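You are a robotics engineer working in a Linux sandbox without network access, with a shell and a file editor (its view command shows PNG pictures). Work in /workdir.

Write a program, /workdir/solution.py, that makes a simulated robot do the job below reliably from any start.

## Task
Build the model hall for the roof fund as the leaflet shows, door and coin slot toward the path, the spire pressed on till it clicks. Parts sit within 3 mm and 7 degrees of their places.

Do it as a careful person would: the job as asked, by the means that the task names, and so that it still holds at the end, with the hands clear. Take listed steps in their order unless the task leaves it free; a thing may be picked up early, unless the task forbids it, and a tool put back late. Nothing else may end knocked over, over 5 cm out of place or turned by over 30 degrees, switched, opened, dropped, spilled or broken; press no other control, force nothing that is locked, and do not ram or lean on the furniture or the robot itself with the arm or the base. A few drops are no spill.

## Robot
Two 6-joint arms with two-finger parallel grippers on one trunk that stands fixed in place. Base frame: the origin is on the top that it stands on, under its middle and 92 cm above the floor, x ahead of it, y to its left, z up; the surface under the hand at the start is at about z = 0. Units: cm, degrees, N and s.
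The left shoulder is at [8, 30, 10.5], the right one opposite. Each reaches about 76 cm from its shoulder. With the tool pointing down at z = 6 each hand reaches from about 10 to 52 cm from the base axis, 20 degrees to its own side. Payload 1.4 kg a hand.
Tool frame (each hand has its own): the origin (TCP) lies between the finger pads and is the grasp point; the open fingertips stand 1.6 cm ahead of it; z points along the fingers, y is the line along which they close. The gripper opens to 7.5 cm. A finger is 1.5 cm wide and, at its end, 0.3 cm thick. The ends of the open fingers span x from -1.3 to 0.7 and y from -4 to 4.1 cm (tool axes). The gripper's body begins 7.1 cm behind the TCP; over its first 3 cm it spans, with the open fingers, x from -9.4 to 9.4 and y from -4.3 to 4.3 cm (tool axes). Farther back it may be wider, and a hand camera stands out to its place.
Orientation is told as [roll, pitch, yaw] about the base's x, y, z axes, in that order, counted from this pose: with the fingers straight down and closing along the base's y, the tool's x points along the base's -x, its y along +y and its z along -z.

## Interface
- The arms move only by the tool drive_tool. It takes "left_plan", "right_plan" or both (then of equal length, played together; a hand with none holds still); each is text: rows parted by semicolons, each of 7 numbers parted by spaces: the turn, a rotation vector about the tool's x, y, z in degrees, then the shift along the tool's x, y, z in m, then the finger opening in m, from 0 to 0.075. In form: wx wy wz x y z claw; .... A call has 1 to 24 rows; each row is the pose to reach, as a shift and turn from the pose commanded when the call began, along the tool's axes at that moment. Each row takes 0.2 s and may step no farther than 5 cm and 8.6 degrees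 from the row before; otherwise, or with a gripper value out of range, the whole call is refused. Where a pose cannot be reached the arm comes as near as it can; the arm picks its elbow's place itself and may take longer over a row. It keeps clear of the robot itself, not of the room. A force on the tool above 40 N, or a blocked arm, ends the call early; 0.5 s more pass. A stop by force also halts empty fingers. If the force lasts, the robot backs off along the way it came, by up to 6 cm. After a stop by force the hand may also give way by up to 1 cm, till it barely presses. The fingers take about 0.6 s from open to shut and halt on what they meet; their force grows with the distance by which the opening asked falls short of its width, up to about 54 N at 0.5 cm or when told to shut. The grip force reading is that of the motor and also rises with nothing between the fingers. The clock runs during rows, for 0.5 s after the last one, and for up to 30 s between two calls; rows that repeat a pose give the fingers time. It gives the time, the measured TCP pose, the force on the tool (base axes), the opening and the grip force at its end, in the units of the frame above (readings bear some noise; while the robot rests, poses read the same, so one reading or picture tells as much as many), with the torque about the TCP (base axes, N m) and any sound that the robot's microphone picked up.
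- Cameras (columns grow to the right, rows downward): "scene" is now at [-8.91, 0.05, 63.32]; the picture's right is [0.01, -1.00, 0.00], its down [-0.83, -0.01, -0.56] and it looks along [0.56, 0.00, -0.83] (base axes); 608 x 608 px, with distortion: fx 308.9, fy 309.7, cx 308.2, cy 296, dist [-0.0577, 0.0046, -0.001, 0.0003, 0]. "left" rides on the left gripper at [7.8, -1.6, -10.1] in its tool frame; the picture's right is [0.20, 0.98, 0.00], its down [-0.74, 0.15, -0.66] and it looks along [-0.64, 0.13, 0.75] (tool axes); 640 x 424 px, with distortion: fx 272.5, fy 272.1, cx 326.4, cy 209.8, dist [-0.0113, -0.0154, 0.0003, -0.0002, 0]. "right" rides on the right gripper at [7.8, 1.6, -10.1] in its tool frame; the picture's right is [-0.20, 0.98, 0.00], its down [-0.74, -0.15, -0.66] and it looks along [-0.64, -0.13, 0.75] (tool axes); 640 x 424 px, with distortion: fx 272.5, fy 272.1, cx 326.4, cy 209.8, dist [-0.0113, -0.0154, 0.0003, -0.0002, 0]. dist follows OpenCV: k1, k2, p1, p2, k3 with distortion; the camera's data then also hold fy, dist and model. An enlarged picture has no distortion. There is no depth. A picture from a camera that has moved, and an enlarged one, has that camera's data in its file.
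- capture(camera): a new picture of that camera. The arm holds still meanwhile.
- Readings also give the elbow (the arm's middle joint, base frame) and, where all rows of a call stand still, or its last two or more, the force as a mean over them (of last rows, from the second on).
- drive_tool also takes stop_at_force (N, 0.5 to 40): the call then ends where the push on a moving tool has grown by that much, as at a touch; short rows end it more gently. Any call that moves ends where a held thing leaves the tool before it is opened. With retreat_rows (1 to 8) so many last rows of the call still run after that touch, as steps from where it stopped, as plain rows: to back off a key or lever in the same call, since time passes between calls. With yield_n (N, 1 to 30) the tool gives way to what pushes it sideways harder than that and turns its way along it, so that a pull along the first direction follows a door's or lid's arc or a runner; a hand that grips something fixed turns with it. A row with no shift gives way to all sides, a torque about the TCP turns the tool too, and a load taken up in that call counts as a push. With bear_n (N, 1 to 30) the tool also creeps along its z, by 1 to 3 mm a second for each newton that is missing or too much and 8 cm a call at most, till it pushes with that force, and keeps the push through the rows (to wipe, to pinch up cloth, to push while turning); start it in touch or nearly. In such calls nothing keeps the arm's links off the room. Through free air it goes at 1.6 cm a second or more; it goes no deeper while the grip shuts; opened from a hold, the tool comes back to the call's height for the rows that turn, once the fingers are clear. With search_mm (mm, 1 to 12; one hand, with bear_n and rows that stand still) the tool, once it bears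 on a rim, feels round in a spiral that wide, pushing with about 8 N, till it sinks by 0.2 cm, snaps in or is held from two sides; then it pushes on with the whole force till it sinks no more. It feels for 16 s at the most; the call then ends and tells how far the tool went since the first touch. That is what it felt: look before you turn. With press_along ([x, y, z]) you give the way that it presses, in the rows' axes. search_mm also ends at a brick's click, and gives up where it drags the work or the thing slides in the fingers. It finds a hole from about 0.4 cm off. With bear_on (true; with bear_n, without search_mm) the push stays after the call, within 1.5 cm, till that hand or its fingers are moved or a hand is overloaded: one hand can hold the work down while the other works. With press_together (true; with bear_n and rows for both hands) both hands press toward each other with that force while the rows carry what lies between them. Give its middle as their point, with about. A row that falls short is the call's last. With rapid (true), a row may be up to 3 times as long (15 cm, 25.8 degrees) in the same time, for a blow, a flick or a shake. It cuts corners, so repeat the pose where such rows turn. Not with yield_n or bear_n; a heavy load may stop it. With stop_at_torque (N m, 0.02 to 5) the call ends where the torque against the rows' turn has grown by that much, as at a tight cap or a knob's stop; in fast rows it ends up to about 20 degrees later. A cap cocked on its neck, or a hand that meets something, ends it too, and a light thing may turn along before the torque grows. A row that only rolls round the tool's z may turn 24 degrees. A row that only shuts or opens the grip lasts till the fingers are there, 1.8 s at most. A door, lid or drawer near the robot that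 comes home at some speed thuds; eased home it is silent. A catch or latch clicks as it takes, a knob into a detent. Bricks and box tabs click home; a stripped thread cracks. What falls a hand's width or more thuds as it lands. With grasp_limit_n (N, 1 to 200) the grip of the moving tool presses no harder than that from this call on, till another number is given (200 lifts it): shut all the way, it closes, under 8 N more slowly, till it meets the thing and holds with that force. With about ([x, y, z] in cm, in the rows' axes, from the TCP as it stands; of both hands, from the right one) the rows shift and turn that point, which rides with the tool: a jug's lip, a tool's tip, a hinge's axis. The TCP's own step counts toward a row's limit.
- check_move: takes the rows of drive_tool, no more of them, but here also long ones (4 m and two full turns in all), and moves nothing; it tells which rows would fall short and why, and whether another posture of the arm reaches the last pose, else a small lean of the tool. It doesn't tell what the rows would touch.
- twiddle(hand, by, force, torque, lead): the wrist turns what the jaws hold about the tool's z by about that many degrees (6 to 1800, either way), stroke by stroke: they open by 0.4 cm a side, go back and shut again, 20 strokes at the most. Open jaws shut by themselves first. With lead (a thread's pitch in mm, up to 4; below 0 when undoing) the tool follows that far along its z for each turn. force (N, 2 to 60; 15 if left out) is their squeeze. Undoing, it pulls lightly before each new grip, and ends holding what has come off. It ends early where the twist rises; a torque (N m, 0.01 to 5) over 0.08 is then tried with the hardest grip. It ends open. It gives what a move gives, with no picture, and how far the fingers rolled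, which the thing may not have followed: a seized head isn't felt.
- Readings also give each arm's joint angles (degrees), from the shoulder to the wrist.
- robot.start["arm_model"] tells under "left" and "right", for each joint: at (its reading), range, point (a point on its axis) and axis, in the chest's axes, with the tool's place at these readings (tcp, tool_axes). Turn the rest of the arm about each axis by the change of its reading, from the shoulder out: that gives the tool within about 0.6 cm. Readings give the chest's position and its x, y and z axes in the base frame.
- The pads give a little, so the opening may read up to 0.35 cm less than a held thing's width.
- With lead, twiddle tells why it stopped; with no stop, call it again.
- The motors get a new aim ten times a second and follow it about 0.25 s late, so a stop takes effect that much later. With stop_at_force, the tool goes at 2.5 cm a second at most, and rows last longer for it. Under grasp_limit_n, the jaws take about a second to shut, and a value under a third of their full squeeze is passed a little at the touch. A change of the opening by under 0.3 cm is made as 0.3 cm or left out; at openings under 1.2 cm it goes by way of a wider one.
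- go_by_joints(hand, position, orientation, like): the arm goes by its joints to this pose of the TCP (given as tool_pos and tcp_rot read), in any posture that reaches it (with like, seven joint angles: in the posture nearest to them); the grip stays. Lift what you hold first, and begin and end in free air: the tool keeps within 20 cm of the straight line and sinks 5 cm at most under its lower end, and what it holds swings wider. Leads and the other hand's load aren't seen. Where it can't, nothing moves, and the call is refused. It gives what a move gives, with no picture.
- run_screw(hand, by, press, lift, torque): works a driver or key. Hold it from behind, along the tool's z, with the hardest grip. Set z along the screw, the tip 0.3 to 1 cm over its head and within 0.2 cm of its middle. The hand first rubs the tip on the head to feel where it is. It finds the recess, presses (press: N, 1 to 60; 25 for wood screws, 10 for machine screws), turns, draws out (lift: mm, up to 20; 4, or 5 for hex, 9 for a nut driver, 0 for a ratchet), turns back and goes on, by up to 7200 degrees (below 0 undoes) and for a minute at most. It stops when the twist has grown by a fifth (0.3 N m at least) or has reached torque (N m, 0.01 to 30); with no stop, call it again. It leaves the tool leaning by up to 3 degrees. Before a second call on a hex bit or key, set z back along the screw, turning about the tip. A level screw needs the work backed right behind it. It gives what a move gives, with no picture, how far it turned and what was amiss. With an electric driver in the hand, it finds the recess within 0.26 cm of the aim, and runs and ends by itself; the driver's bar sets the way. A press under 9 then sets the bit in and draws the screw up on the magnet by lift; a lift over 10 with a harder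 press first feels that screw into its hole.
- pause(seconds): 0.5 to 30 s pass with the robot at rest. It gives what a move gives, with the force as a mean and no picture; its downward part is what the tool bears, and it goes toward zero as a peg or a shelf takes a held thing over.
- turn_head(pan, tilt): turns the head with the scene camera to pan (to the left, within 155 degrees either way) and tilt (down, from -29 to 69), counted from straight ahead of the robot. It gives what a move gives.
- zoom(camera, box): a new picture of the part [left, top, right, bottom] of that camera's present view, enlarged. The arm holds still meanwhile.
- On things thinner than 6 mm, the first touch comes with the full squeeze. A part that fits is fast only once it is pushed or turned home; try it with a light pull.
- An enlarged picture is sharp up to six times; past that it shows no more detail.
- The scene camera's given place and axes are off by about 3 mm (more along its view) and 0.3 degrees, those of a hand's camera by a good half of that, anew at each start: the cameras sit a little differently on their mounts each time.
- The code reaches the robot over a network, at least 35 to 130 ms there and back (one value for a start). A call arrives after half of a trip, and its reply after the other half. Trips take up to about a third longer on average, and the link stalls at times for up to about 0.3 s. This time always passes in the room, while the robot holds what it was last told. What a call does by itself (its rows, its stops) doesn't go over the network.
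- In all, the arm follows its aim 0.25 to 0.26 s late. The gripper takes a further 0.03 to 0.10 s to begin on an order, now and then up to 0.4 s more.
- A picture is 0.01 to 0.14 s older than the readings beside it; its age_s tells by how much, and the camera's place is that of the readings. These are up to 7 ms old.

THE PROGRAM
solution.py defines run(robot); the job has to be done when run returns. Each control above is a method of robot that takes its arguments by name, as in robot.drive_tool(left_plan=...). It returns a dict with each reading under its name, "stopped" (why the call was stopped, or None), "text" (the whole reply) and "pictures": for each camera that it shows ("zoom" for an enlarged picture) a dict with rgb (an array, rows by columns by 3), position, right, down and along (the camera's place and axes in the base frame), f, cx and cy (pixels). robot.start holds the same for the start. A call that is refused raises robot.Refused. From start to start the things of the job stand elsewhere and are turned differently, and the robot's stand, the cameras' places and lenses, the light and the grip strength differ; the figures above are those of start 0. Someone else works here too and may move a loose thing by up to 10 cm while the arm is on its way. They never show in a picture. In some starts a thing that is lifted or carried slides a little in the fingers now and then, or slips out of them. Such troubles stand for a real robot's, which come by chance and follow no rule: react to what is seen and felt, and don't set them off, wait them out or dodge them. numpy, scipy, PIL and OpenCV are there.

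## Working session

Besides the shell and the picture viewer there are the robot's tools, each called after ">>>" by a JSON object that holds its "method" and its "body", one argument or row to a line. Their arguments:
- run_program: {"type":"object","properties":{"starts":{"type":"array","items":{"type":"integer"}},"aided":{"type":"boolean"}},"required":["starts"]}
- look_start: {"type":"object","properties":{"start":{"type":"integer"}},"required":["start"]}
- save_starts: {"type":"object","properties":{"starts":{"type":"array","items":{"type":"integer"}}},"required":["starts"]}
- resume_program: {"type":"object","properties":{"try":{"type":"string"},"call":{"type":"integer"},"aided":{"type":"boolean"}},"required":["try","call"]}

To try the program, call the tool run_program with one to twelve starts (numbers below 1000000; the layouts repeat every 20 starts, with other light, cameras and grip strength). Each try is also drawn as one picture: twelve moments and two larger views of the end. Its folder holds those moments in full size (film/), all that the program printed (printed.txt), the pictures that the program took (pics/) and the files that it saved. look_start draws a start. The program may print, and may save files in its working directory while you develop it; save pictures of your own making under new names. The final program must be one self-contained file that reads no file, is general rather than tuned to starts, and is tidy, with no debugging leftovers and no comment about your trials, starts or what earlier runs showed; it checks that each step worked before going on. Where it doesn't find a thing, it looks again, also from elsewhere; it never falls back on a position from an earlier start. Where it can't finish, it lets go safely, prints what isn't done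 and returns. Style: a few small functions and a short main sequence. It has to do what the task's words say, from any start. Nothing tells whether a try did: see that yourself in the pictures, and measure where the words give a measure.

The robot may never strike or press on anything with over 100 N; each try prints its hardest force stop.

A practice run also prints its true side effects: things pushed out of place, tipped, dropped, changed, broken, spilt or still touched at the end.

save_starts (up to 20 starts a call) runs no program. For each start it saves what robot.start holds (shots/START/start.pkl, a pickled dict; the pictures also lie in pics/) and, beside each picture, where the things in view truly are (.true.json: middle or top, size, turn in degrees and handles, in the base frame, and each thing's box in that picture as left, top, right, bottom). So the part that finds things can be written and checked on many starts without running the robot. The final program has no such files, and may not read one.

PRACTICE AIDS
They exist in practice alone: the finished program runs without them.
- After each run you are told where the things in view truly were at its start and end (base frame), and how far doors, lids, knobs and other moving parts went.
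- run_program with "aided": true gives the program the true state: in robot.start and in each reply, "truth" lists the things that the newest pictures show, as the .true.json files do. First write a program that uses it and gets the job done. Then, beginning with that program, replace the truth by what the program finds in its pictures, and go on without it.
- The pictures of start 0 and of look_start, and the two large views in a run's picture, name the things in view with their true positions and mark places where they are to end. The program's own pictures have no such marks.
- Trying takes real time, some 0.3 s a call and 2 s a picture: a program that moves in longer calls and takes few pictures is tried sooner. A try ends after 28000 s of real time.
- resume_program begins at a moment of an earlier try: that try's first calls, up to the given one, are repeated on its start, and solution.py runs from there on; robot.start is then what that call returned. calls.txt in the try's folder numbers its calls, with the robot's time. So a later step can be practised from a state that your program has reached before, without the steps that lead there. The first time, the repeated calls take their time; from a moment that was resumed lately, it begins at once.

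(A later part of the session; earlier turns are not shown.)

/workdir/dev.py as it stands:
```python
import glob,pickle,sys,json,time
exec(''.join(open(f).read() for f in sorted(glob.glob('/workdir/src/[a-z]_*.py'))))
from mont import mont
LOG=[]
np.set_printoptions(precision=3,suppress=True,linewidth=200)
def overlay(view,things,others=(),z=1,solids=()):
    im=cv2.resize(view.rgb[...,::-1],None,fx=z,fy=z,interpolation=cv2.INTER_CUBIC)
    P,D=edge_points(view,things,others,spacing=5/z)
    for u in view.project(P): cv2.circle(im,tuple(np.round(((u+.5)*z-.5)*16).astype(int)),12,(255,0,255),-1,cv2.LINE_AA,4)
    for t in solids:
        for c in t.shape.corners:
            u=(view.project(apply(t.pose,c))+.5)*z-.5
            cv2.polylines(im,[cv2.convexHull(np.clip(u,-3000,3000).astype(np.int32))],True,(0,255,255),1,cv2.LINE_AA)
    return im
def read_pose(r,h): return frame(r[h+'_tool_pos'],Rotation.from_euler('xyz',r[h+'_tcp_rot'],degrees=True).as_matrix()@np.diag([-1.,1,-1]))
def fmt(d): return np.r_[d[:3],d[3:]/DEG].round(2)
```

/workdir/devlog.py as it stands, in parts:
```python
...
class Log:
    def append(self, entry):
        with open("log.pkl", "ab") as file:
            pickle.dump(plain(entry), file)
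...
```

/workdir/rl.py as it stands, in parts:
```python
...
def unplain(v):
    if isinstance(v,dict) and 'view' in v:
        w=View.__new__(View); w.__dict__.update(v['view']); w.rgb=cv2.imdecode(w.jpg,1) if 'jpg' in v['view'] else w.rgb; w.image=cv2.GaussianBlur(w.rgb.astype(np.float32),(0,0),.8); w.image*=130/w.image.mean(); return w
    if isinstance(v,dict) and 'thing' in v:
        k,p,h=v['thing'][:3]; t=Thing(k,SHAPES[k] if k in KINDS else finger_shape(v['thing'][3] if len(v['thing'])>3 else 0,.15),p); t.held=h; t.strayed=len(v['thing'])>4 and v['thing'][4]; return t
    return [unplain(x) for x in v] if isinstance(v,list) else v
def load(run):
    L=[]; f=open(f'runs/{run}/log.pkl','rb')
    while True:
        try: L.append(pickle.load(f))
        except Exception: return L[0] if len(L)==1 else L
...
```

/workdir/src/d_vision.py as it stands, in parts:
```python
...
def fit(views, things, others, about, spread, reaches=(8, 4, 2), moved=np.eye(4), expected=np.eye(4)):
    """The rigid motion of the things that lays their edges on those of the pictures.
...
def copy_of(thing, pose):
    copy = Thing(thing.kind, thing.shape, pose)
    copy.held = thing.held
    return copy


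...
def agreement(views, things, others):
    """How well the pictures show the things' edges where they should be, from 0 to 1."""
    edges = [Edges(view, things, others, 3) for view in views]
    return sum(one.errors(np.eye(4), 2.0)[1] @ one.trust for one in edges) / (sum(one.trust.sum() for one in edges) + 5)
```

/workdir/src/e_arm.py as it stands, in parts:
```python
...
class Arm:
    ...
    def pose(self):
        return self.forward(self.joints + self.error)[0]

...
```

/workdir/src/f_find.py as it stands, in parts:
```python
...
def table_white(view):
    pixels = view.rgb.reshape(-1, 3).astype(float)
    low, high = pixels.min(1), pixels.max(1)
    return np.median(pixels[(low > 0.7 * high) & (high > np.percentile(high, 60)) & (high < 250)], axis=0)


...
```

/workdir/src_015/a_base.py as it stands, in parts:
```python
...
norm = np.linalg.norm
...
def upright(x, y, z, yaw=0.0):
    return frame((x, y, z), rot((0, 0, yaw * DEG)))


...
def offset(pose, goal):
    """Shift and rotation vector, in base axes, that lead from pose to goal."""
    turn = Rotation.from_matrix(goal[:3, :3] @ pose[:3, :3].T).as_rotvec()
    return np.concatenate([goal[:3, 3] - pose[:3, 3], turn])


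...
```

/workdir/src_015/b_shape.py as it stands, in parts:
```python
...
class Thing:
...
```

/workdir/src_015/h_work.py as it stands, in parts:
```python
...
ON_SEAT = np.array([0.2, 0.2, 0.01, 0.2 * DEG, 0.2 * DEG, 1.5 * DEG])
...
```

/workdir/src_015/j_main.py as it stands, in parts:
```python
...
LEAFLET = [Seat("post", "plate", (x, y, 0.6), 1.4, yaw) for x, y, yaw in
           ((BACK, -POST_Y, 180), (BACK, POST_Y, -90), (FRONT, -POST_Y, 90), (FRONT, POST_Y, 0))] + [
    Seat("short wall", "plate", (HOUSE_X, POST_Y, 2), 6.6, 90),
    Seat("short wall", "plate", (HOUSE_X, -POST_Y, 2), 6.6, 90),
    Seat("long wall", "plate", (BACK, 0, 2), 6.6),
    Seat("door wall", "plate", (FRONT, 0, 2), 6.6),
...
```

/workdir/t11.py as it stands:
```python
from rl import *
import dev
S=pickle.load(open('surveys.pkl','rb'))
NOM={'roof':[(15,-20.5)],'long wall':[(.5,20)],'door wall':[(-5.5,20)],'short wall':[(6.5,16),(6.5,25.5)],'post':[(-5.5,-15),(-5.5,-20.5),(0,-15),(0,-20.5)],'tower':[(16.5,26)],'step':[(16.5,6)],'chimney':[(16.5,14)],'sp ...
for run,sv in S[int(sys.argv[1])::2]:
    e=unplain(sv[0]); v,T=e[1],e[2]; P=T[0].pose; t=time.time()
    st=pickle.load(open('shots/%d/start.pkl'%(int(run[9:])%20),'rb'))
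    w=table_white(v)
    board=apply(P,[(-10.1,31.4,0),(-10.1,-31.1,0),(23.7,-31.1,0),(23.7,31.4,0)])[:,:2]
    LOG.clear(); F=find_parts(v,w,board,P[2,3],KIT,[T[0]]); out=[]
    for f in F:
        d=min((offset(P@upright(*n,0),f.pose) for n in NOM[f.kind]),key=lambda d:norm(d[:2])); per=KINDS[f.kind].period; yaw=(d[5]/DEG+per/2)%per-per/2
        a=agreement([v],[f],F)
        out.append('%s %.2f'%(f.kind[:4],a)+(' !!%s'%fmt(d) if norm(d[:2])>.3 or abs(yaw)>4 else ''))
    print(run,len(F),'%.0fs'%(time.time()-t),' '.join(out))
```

```bash
cd /workdir; cat > t12.py <<'EOF'
from rl import *
S=pickle.load(open('surveys.pkl','rb'))
class Z: pass
for run,sv in S:
    for n in (-1,3):
        e=unplain(sv[n]); v,T=e[1],e[2]; P=T[0].pose; site=Z(); site.built=T; w=table_white(v)
        if len(T)<16 and 'roof' not in [t.kind for t in T]: continue
        out=[]
        for s in LEAFLET[7:]:
            base={'plate':P,'roof':P@upright(2.5,0,7.8),'tower':P@upright(2.5,0,7.8+5.39)}[s.base]
            me=Thing(s.kind,SHAPES[s.kind],base@upright(*s.place,s.yaw)); O=[t for t in T if norm(t.pose[:3,3]-me.pose[:3,3])>.5]
            m,f=fit([v],[me],O,me.pose,ON_SEAT,(6,3,2)); d=offset(me.pose,m@me.pose)
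            out.append('%s%s %.2f/%.2f %.2f'%(s.kind[:4],'+' if len(O)<len(T) else '-',f,agreement([v],[copy_of(me,m@me.pose)],O),norm(d[:3])))
        print(run[9:],n,' | '.join(out))
EOF
python3 t12.py; python3 sm.py 015 4 26 27 28 30 1 29| cut -c1-260
```

```text
1 -1 door+ 0.91/0.89 0.02 | step+ 0.93/0.87 0.03 | roof+ 0.89/0.79 0.10 | chim+ 0.91/0.86 0.11 | towe+ 0.75/0.60 0.02 | spir+ 0.80/0.78 0.23 | tree+ 0.60/0.43 0.02 | sign- 0.16/0.14 0.09
1 3 door+ 0.91/0.89 0.02 | step+ 0.93/0.83 0.02 | roof+ 0.89/0.80 0.08 | chim+ 0.91/0.84 0.10 | towe+ 0.83/0.78 0.13 | spir- 0.17/0.09 0.13 | tree- 0.11/0.10 0.13 | sign- 0.15/0.14 0.07
4 -1 door+ 0.88/0.86 0.06 | step+ 0.92/0.86 0.07 | roof+ 0.88/0.79 0.19 | chim+ 0.87/0.81 0.17 | towe+ 0.77/0.64 0.17 | spir+ 0.82/0.76 0.25 | tree+ 0.59/0.40 0.00 | sign+ 0.91/0.86 0.02
4 3 door+ 0.88/0.86 0.06 | step+ 0.92/0.85 0.07 | roof+ 0.89/0.79 0.19 | chim+ 0.87/0.82 0.18 | towe+ 0.77/0.64 0.17 | spir+ 0.82/0.76 0.25 | tree- 0.05/0.06 0.02 | sign- 0.17/0.17 0.09
23 -1 door- 0.07/0.05 0.04 | step- 0.36/0.35 0.33 | roof- 0.14/0.11 0.13 | chim- 0.04/0.03 0.06 | towe- 0.08/0.07 0.05 | spir- 0.00/0.01 0.01 | tree- 0.11/0.10 0.10 | sign- 0.15/0.13 0.09
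23 3 door- 0.07/0.05 0.03 | step- 0.36/0.35 0.33 | roof- 0.14/0.12 0.13 | chim- 0.07/0.03 0.05 | towe- 0.10/0.07 0.06 | spir- 0.02/0.02 0.03 | tree- 0.11/0.10 0.10 | sign- 0.14/0.13 0.09
26 -1 door+ 0.91/0.87 0.06 | step+ 0.93/0.82 0.04 | roof+ 0.89/0.78 0.09 | chim+ 0.91/0.84 0.09 | towe+ 0.77/0.66 0.05 | spir+ 0.80/0.76 0.06 | tree+ 0.59/0.38 0.02 | sign+ 0.93/0.87 0.02
26 3 door+ 0.89/0.81 0.04 | step+ 0.94/0.79 0.05 | roof+ 0.88/0.76 0.08 | chim+ 0.90/0.84 0.08 | towe+ 0.83/0.68 0.03 | spir+ 0.79/0.76 0.05 | tree- 0.08/0.07 0.08 | sign- 0.16/0.17 0.08
27 -1 door+ 0.89/0.86 0.07 | step+ 0.92/0.85 0.03 | roof+ 0.88/0.78 0.04 | chim+ 0.90/0.84 0.07 | towe+ 0.71/0.63 0.02 | spir+ 0.81/0.77 0.04 | tree+ 0.45/0.34 0.03 | sign+ 0.93/0.87 0.04
27 3 door+ 0.89/0.86 0.07 | step+ 0.92/0.83 0.03 | roof+ 0.89/0.79 0.04 | chim+ 0.90/0.81 0.07 | towe+ 0.69/0.63 0.02 | spir+ 0.81/0.75 0.04 | tree- 0.08/0.06 0.06 | sign- 0.21/0.19 0.08
28 -1 door+ 0.92/0.89 0.04 | step+ 0.93/0.80 0.08 | roof+ 0.89/0.81 0.06 | chim+ 0.91/0.83 0.07 | towe+ 0.77/0.69 0.06 | spir+ 0.81/0.77 0.13 | tree- 0.59/0.39 0.01 | sign- 0.17/0.16 0.07
28 3 door+ 0.90/0.88 0.04 | step+ 0.93/0.84 0.08 | roof+ 0.90/0.80 0.05 | chim+ 0.91/0.83 0.07 | towe+ 0.77/0.68 0.07 | spir+ 0.81/0.78 0.12 | tree- 0.08/0.06 0.07 | sign- 0.17/0.17 0.08
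29 -1 door+ 0.88/0.85 0.08 | step+ 0.92/0.87 0.04 | roof+ 0.89/0.80 0.10 | chim+ 0.88/0.83 0.13 | towe+ 0.80/0.74 0.12 | spir+ 0.79/0.72 0.13 | tree- 0.08/0.06 0.09 | sign- 0.15/0.14 0.08
29 3 door+ 0.88/0.84 0.08 | step+ 0.92/0.87 0.04 | roof+ 0.89/0.80 0.10 | chim+ 0.88/0.83 0.13 | towe+ 0.80/0.75 0.13 | spir+ 0.79/0.72 0.13 | tree- 0.08/0.06 0.09 | sign- 0.15/0.14 0.08
30 -1 door+ 0.89/0.86 0.08 | step+ 0.93/0.82 0.03 | roof+ 0.90/0.79 0.03 | chim+ 0.90/0.87 0.04 | towe+ 0.66/0.62 0.03 | spir+ 0.81/0.78 0.09 | tree+ 0.62/0.40 0.02 | sign+ 0.91/0.87 0.02
30 3 door+ 0.89/0.87 0.08 | step+ 0.94/0.82 0.03 | roof+ 0.89/0.80 0.03 | chim+ 0.90/0.85 0.05 | towe+ 0.77/0.67 0.01 | spir+ 0.81/0.79 0.06 | tree- 0.08/0.06 0.05 | sign- 0.20/0.19 0.06
31 -1 door- 0.11/0.08 0.02 | step- 0.53/0.40 0.43 | roof- 0.14/0.12 0.09 | chim- 0.06/0.03 0.06 | towe- 0.28/0.22 0.11 | spir- 0.21/0.18 0.13 | tree- 0.11/0.11 0.04 | sign- 0.12/0.12 0.09
31 3 door- 0.12/0.08 0.05 | step- 0.53/0.40 0.43 | roof- 0.14/0.12 0.09 | chim- 0.06/0.03 0.05 | towe- 0.29/0.23 0.11 | spir- 0.25/0.19 0.12 | tree- 0.11/0.11 0.04 | sign- 0.12/0.12 0.09
32 -1 door+ 0.52/0.54 0.09 | step+ 0.93/0.85 0.04 | roof+ 0.89/0.81 0.07 | chim+ 0.90/0.85 0.13 | towe+ 0.80/0.67 0.08 | spir+ 0.80/0.76 0.14 | tree+ 0.57/0.40 0.04 | sign+ 0.93/0.89 0.03
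32 3 door+ 0.53/0.55 0.11 | step+ 0.93/0.83 0.04 | roof+ 0.89/0.81 0.08 | chim+ 0.90/0.86 0.14 | towe+ 0.82/0.73 0.06 | spir- 0.16/0.13 0.19 | tree- 0.08/0.06 0.07 | sign- 0.17/0.18 0.07
== 015_start4
54 S0 t=79 | ent111 [-0.02 -0.01 -1.32] n4 [1.43] | post 0.97 [-0. -0. -0.] | ent215 [ 0.03  0.02 -1.26] n9 [1.23] | post 0.97 [ 0.   -0.01  0.03]
305 S2 t=325 | ent399 [-0.03  0.02 -1.38] n15 [1.45] | post 0.95 [-0.01 -0.   -0.04]
   451 SLID held post 0.88 [ 0.07  0.01  0.17 -0.22 -0.    0.01] | post 0.91 [ 0.01 -0.02  0.05]
593 S5 t=595 | ent651 [-0.18  0.05 -1.6 ] n1 [1.54] | short wall 0.87 [-0.02  0.01  0.14]
673 S6 t=654 | ent743 [-0.    0.07 -1.59] n4 [1.53] | long wall 0.87 [-0.02  0.03  0.13]
765 S7 t=723 | ent834 [-0.21  0.12 -1.37] n4 [1.37] | door wall 0.82 [-0.04  0.03  0.15]
   946 SLID held step 0.85 [-0.12 -0.06  0.2   0.11 -0.69 -0.01]
   968 SLID held step 0.82 [ 0.12  0.05 -0.19 -0.08  0.59 -0.03] | ent1004 [ 0.1  -0.01 -0.4 ] n13 [0.39] | step 0.96 [ 0.01  0.04 -0.05]
1018 S9 t=943 loc1051:0.00 | roof 0.94 [ 0.09 -0.07  0.05]
1097 S10 t=1014 | ROOF 0.91 [ 0.02 -0.05 -0.05]
   1139 SLID held chimney 0.83 [-0.08  0.04  0.13  0.16  0.21 -0.09] | ent1203 [-0.05  0.02 -0.94] n15 [1.01] | chimney 0.85 [ 0.01 -0.02 -0.02]
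1213 S11 t=1128 | ent1274 [-0.08 -0.01 -0.97] n4 [0.94] | tower 0.81 [ 0.02 -0.02  0.02]
1284 S12 t=1187 | ROOF 0.89 [ 0.05 -0.08  0.03] loc1324:0.00 | ent1364 [-0.03  0.   -0.79] n4 [0.1, 0.13, 0.11] click@16 | spire 0.84 [ 0.   -0.01  0.08]
1392 S13 t=1302 | ROOF 0.90 [ 0.15 -0.11 -0.11]
   1474 SLID held tree 0.77 [ 0.03 -0.   -0.02 -0.58 -3.43  0.08] | tree 0.62 [ 0.02 -0.   -0.13]
1498 S14 t=1418 | sign 0.96 [ 0.06 -0.02 -0.03] | ROOF 0.89 [ 0.15 -0.11 -0.14] 
   cpu 93 1498 S14 t=1418 | si
== 015_start26
54 S0 t=81 | ent110 [-0.    0.02 -1.36] n2 [1.4] | post 0.93 [ 0.01 -0.01  0.  ] | ent186 [ 0.02  0.03 -1.35] n6 [1.4] | post 0.98 [0.01 0.   0.05]
   470 SLID held short wall 0.90 [ 0.01  0.04  0.21 -0.91 -4.21  0.12] | short wall 0.84 [-0.   -0.01  0.18]
   648 SLID held long wall 0.88 [-0.1   0.03  0.02 -0.83 -2.23  0.15] | ent692 [-0.07  0.04 -1.86] n5 [1.77] | long wall 0.81 [-0.01  0.02 -0.12]
805 S8 t=745 | step 0.74 [-0.03 -0.06  0.04] | step 0.92 [-0.03 -0.02 -0.08]
931 S9 t=852 loc959:0.00 | roof 0.93 [0.03 0.12 0.09]
1016 S10 t=933 | ROOF 0.91 [ 0.06  0.04 -0.19] | chimney 0.81 [-0.    0.01 -0.02]
1134 S11 t=1035 loc1160:0.60 | ent1207 [-0.09  0.04 -1.  ] n6 [0.98] | tower 0.81 [ 0.01 -0.    0.  ]
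1217 S12 t=1108 | ROOF 0.90 [-0.16  0.27 -0.41] loc1251:0.00 click@22 | spire 0.80 [0.01 0.   0.08]
1321 S13 t=1214 | ROOF 0.90 [-0.08  0.05 -0.15] | ent1373 [ 0.27  0.02 -1.68] n0 [0.24, 0.28, 1.72] | tree 0.66 [ 0.03 -0.   -0.13]
   1409 SLID held sign 0.90 [ 0.01  0.17  0.01 -0.47 -0.4   0.03] | ent1439 [ 0.01 -0.06 -0.02] n4 [0.05, 0.06, 0.07] | ent1469 [-0.05  0.03 -0.01] n7 [0.04, 0.04, 0.05] | sign 0.93 [ 0.08 -0.01 -0.01] | ROOF 0.91 [-0.08  0.06 -0.17] 
   cpu 93    1409 SLID held si
== 015_start27
59 S0 t=90 | ent123 [ 0.02 -0.04 -1.36] n3 [1.44] | post 0.95 [ 0.02 -0.    0.08] | ent197 [ 0.02  0.02 -1.33] n3 [1.42] strayed post@202 | post 0.90 [0.02 0.01 0.08]
   477 SLID held short wall 0.88 [-0.16  0.06  0.11 -0.53 -2.46  0.02] | short wall 0.84 [-0.01 -0.    0.02]
   646 SLID held long wall 0.85 [-0.15  0.06  0.15 -0.52 -1.27  0.07] | long wall 0.86 [0.01 0.02 0.13]
   769 SLID held door wall 0.85 [-0.12  0.06  0.13 -0.42 -0.98  0.22] | door wall 0.83 [-0.05  0.01  0.16]
808 S8 t=768 | step 0.76 [ 0.15 -0.1   0.02] | step 0.89 [-0.    0.04 -0.07]
936 S9 t=881 loc964:0.00 | roof 0.94 [-0.04  0.07  0.09]
1043 S10 t=987 | ROOF 0.93 [-0.07  0.03  0.05] | chimney 0.81 [ 0.02  0.02 -0.03]
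1150 S11 t=1086 | ent1231 [-0.    0.07 -1.  ] n9 [1.04] | tower 0.80 [ 0.05  0.   -0.08]
1241 S12 t=1174 | ROOF 0.91 [-0.05  0.04  0.28] loc1275:0.00 click@10 | spire 0.76 [ 0.01 -0.1   0.09]
1372 S13 t=1304 | ROOF 0.86 [-0.03  0.04  0.36] | ent1468 [ 0.02  0.01 -0.09] n8 [0.24, 0.24, 0.27] | ent1528 [ 0.27 -0.05 -1.35] n20 [1.39] | tree 0.57 [-0.01  0.   -0.05]
1542 S14 t=1487 | sign 0.95 [ 0.06 -0.   -0.02] | ROOF 0.86 [-0.03  0.05  0.44] 
   cpu 101 1542 S14 t=1487 | si
== 015_start28
59 S0 t=89 | ent118 [ 0.    0.03 -1.37] n0 [1.49] | post 0.95 [ 0.03 -0.    0.02]
291 S3 t=300 | ent342 [-0.03 -0.01 -1.34] n0 [1.49] | post 0.95 [-0.02 -0.01  0.  ]
   383 SLID held short wall 0.90 [-0.18  0.07  0.07 -1.02 -3.29  0.01] | short wall 0.85 [ 0.01 -0.01  0.19]
   632 SLID held long wall 0.84 [-0.24  0.08  0.13 -1.24 -2.7   0.31]
   639 SLID held long wall 0.94 [-0.04  0.04  0.17  0.12  0.33 -0.12] | long wall 0.83 [ 0.02  0.   -0.11]
   755 SLID held door wall 0.91 [-0.12  0.06  0.12 -0.27 -0.89  0.31] | door wall 0.87 [-0.02  0.01  0.18]
809 S8 t=739 | step 0.74 [ 0.12 -0.03  0.16] strayed step@881
   923 SLID held step 0.85 [-0.27  0.16  0.44 -0.34 -1.25 -0.15] | ent947 [ 0.   -0.08  0.01] n3 [0.13, 0.18, 0.26] | ent987 [-0.05 -0.07  0.  ] n8 [0.18, 0.18, 0.23] | ent1056 [ 0.14 -0.09  0.04] n23 [0.13, 0.15, 0.25]
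   1123 SLID held step 0.82 [ 0.17 -0.08 -0.25  0.13  0.33  0.1 ] | ent1124 [-0.3  -0.06 -0.42] n38 [0.21, 0.6] | step 0.95 [ 0.03  0.03 -0.  ]
   1168 SLID held roof 0.89 [ 0.12  0.01  0.28  0.24 -0.06  0.05] | roof 0.86 [ 0.02 -0.06  0.16]
1222 S10 t=1167 | ROOF 0.91 [-0.05  0.09 -0.11] | chimney 0.81 [ 0.02  0.02 -0.02]
1432 S12 t=1355 | ROOF 0.90 [-0.03  0.08 -0.01] loc1465:0.00 click@13 | spire 0.51 [-0.   -0.03  0.15]
1525 S13 t=1449 | ROOF 0.86 [-0.02  0.06  0.04]
   1575 SLID held tree 0.70 [ 0.05  0.05 -0.14  0.21  0.14 -0.05]
   1624 SLID held tree 0.67 [ 0.07  0.04 -0.13 -0.25 -0.39  0.04] | ent1625 [ 0.14  0.01 -1.55] n17 [1.74] | tree 0.55 [ 0.02 -0.   -0.08] | (head) tree 0.45 [-0.03  0.01 -0.  ]
   1639 TROUBLE held: the tree does not sit in its place
   1640 TROUBLE the tree does not sit in its place | ROOF 0.86 [-0.02  0.07  0.03]
   1645 TROUBLE no tree was found | ROOF 0.87 [-0.02  0.07  0.04]
   1650 TROUBLE no tree was found | ROOF 0.87 [-0.02  0.07  0.04]
   1655 TROUBLE no tree was found | ROOF 0.86 [-0.02  0.07  0.05]
   1660 TROUBLE no tree was found
   1661 TROUBLE ^^^^^^
  File "solution.py", line 1514, in build
    raise Trouble(f"the {seat.kind} could not be built in")
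<run_path>.Trouble: the tree could not be built in
 
   cpu 80    1661 TROUBLE ^^^^
== 015_start30
54 S0 t=83 | ent111 [-0.01  0.01 -1.34] n3 [1.38] | post 0.95 [-0.   -0.01  0.  ] | ent176 [ 0.02  0.03 -1.35] n3 [1.45] | post 0.98 [-0.    0.01  0.03]
186 S1 t=219 | ent253 [ 0.01 -0.   -1.35] n4 [1.45] | post 0.94 [ 0.01  0.02 -0.  ]
516 S5 t=527 | ent580 [-0.19  0.24 -1.44] n3 [1.48] | short wall 0.88 [-0.    0.05 -0.03]
   647 SLID held long wall 0.90 [-0.05  0.02  0.17  0.18  0.41  0.17] | long wall 0.77 [0.02 0.06 0.05]
735 S8 t=698 | step 0.64 [ 0.01 -0.07 -0.1 ] | step 0.92 [-0.03  0.02 -0.06]
857 S9 t=800 loc879:0.00 | roof 0.92 [-0.03  0.09  0.09]
925 S10 t=862 | ROOF 0.92 [-0.03 -0.03 -0.28] | ent992 [-0.03 -0.03 -0.95] n2 [1.06] | chimney 0.81 [-0.    0.03 -0.04]
1065 S12 t=982 | ROOF 0.91 [-0.06  0.02 -0.21] loc1098:0.00 click@19 | spire 0.77 [0.   0.01 0.1 ]
1178 S13 t=1100 | ROOF 0.90 [-0.05  0.01 -0.14]
   1225 SLID held tree 0.70 [ 0.05  0.01 -0.08 -0.72  1.88  0.11] | ent1226 [-0.15  0.04 -1.52] n0 [1.51] | tree 0.68 [ 0.02 -0.01 -0.08]
   1284 SLID held sign 0.96 [ 0.01 -0.01  0.01  0.06 -2.07 -0.13] | sign 0.97 [ 0.05 -0.02 -0.02] | ROOF 0.91 [-0.02  0.03  0.04] 
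   cpu 93    1284 SLID held si
== 015_start1
112 S1 t=133 | ent163 [ 0.05 -0.02 -1.39] n1 [1.42] | post 0.96 [0.02 0.01 0.01]
   619 TROUBLE the door wall is not where it was | door wall 0.86 [-0.05  0.01  0.18]
717 S8 t=648 | step 0.71 [ 0.18 -0.03  0.04] | step 0.95 [-0.01  0.01 -0.08]
829 S9 t=754 loc854:0.00
   861 SLID held roof 0.96 [ 0.19  0.    0.4  -0.01  0.12 -0.11] | roof 0.97 [0.06 0.01 0.07]
911 S10 t=827 | ROOF 0.91 [ 0.03 -0.02 -0.15] | chimney 0.87 [-0.06 -0.02 -0.  ]
1089 S12 t=980 | ROOF 0.90 [0.05 0.   0.24] loc1122:0.00 click@10 | spire 0.78 [ 0.01 -0.02  0.06]
1196 S13 t=1086 | ROOF 0.90 [ 0.07 -0.01  0.2 ]
   1259 SLID held tree 0.76 [-0.02 -0.    0.03  0.52 -3.4  -0.08] | tree 0.67 [ 0.01  0.01 -0.08]
   1321 TROUBLE the fingers did not close on the sign | ROOF 0.90 [ 0.06 -0.01  0.2 ]
   1372 TROUBLE the fingers did not close on the sign | ROOF 0.90 [ 0.06 -0.01  0.2 ]
   1423 TROUBLE the fingers did not close on the sign | ROOF 0.91 [ 0.06 -0.01  0.21]
   1467 TROUBLE the sign is not where it was | ROOF 0.90 [ 0.06 -0.01  0.21]
   1502 TROUBLE the sign is not where it was
   1503 TROUBLE ^^^^^^
  File "solution.py", line 1514, in build
    raise Trouble(f"the {seat.kind} could not be built in")
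<run_path>.Trouble: the sign could not be built in
 
   cpu 85    1503 TROUBLE ^^^^
== 015_start29
54 S0 t=80 | ent136 [ 0.01  0.02 -1.37] n9 [1.43] | post 0.95 [ 0.01 -0.01 -0.01]
   337 SLID held post 0.88 [ 0.1   0.01  0.23 -0.16  0.12  0.01] | post 0.95 [ 0.    0.01 -0.01]
   507 SLID held short wall 0.89 [ 0.22 -0.04  0.28 -0.19 -0.4  -0.02]
   514 SLID held short wall 0.97 [-0.01  0.04  0.32  0.13 -0.77  0.02] | short wall 0.86 [ 0.01 -0.03  0.14]
   595 SLID held long wall 0.86 [ 0.19 -0.04  0.13 -0.31 -1.42  0.07]
   602 SLID held long wall 0.93 [-0.06  0.04  0.18  0.07  0.64 -0.06] | long wall 0.82 [ 0.02  0.   -0.27] | (head) long wall 0.94 [-0.05  0.05 -0.  ]
715 S8 t=665 | step 0.75 [ 0.08 -0.18  0.  ] | step 0.94 [-0.02 -0.   -0.08]
922 S10 t=851 | ROOF 0.89 [-0.04 -0.04 -0.25] | chimney 0.81 [ 0.    0.02 -0.04]
   1047 SLID held tower 0.87 [ 0.09 -0.01  0.28 -0.02 -0.89  0.04]
   1061 SLID held tower 0.82 [ 0.09 -0.04 -0.14 -0.23  0.96 -0.18] | tower 0.83 [ 0.05  0.   -0.03]
1076 S12 t=983 | ROOF 0.88 [-0.01 -0.09 -0.21] loc1108:0.00 click@16 | spire 0.80 [ 0.01 -0.01  0.07]
1193 S13 t=1100 | ROOF 0.90 [ 0.01 -0.11 -0.21] loc1205:0.56 loc1209:0.33
   1211 TROUBLE the hand camera does not show what it should | ROOF 0.90 [ 0.02 -0.11 -0.22] loc1224:0.53
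   1226 TROUBLE the hand camera does not show what it should | ROOF 0.89 [ 0.02 -0.11 -0.23] loc1239:0.54
   1241 TROUBLE the hand camera does not show what it should | ROOF 0.89 [ 0.02 -0.11 -0.23] loc1254:0.48
   1256 TROUBLE the hand camera does not show what it should | ROOF 0.90 [ 0.02 -0.11 -0.23] loc1269:0.44
   1271 TROUBLE the hand camera does not show what it should
   1272 TROUBLE ^^^^^^
  File "solution.py", line 1514, in build
    raise Trouble(f"the {seat.kind} could not be built in")
<run_path>.Trouble: the tree could not be built in
 
   cpu 68    1272 TROUBLE ^^^^
```

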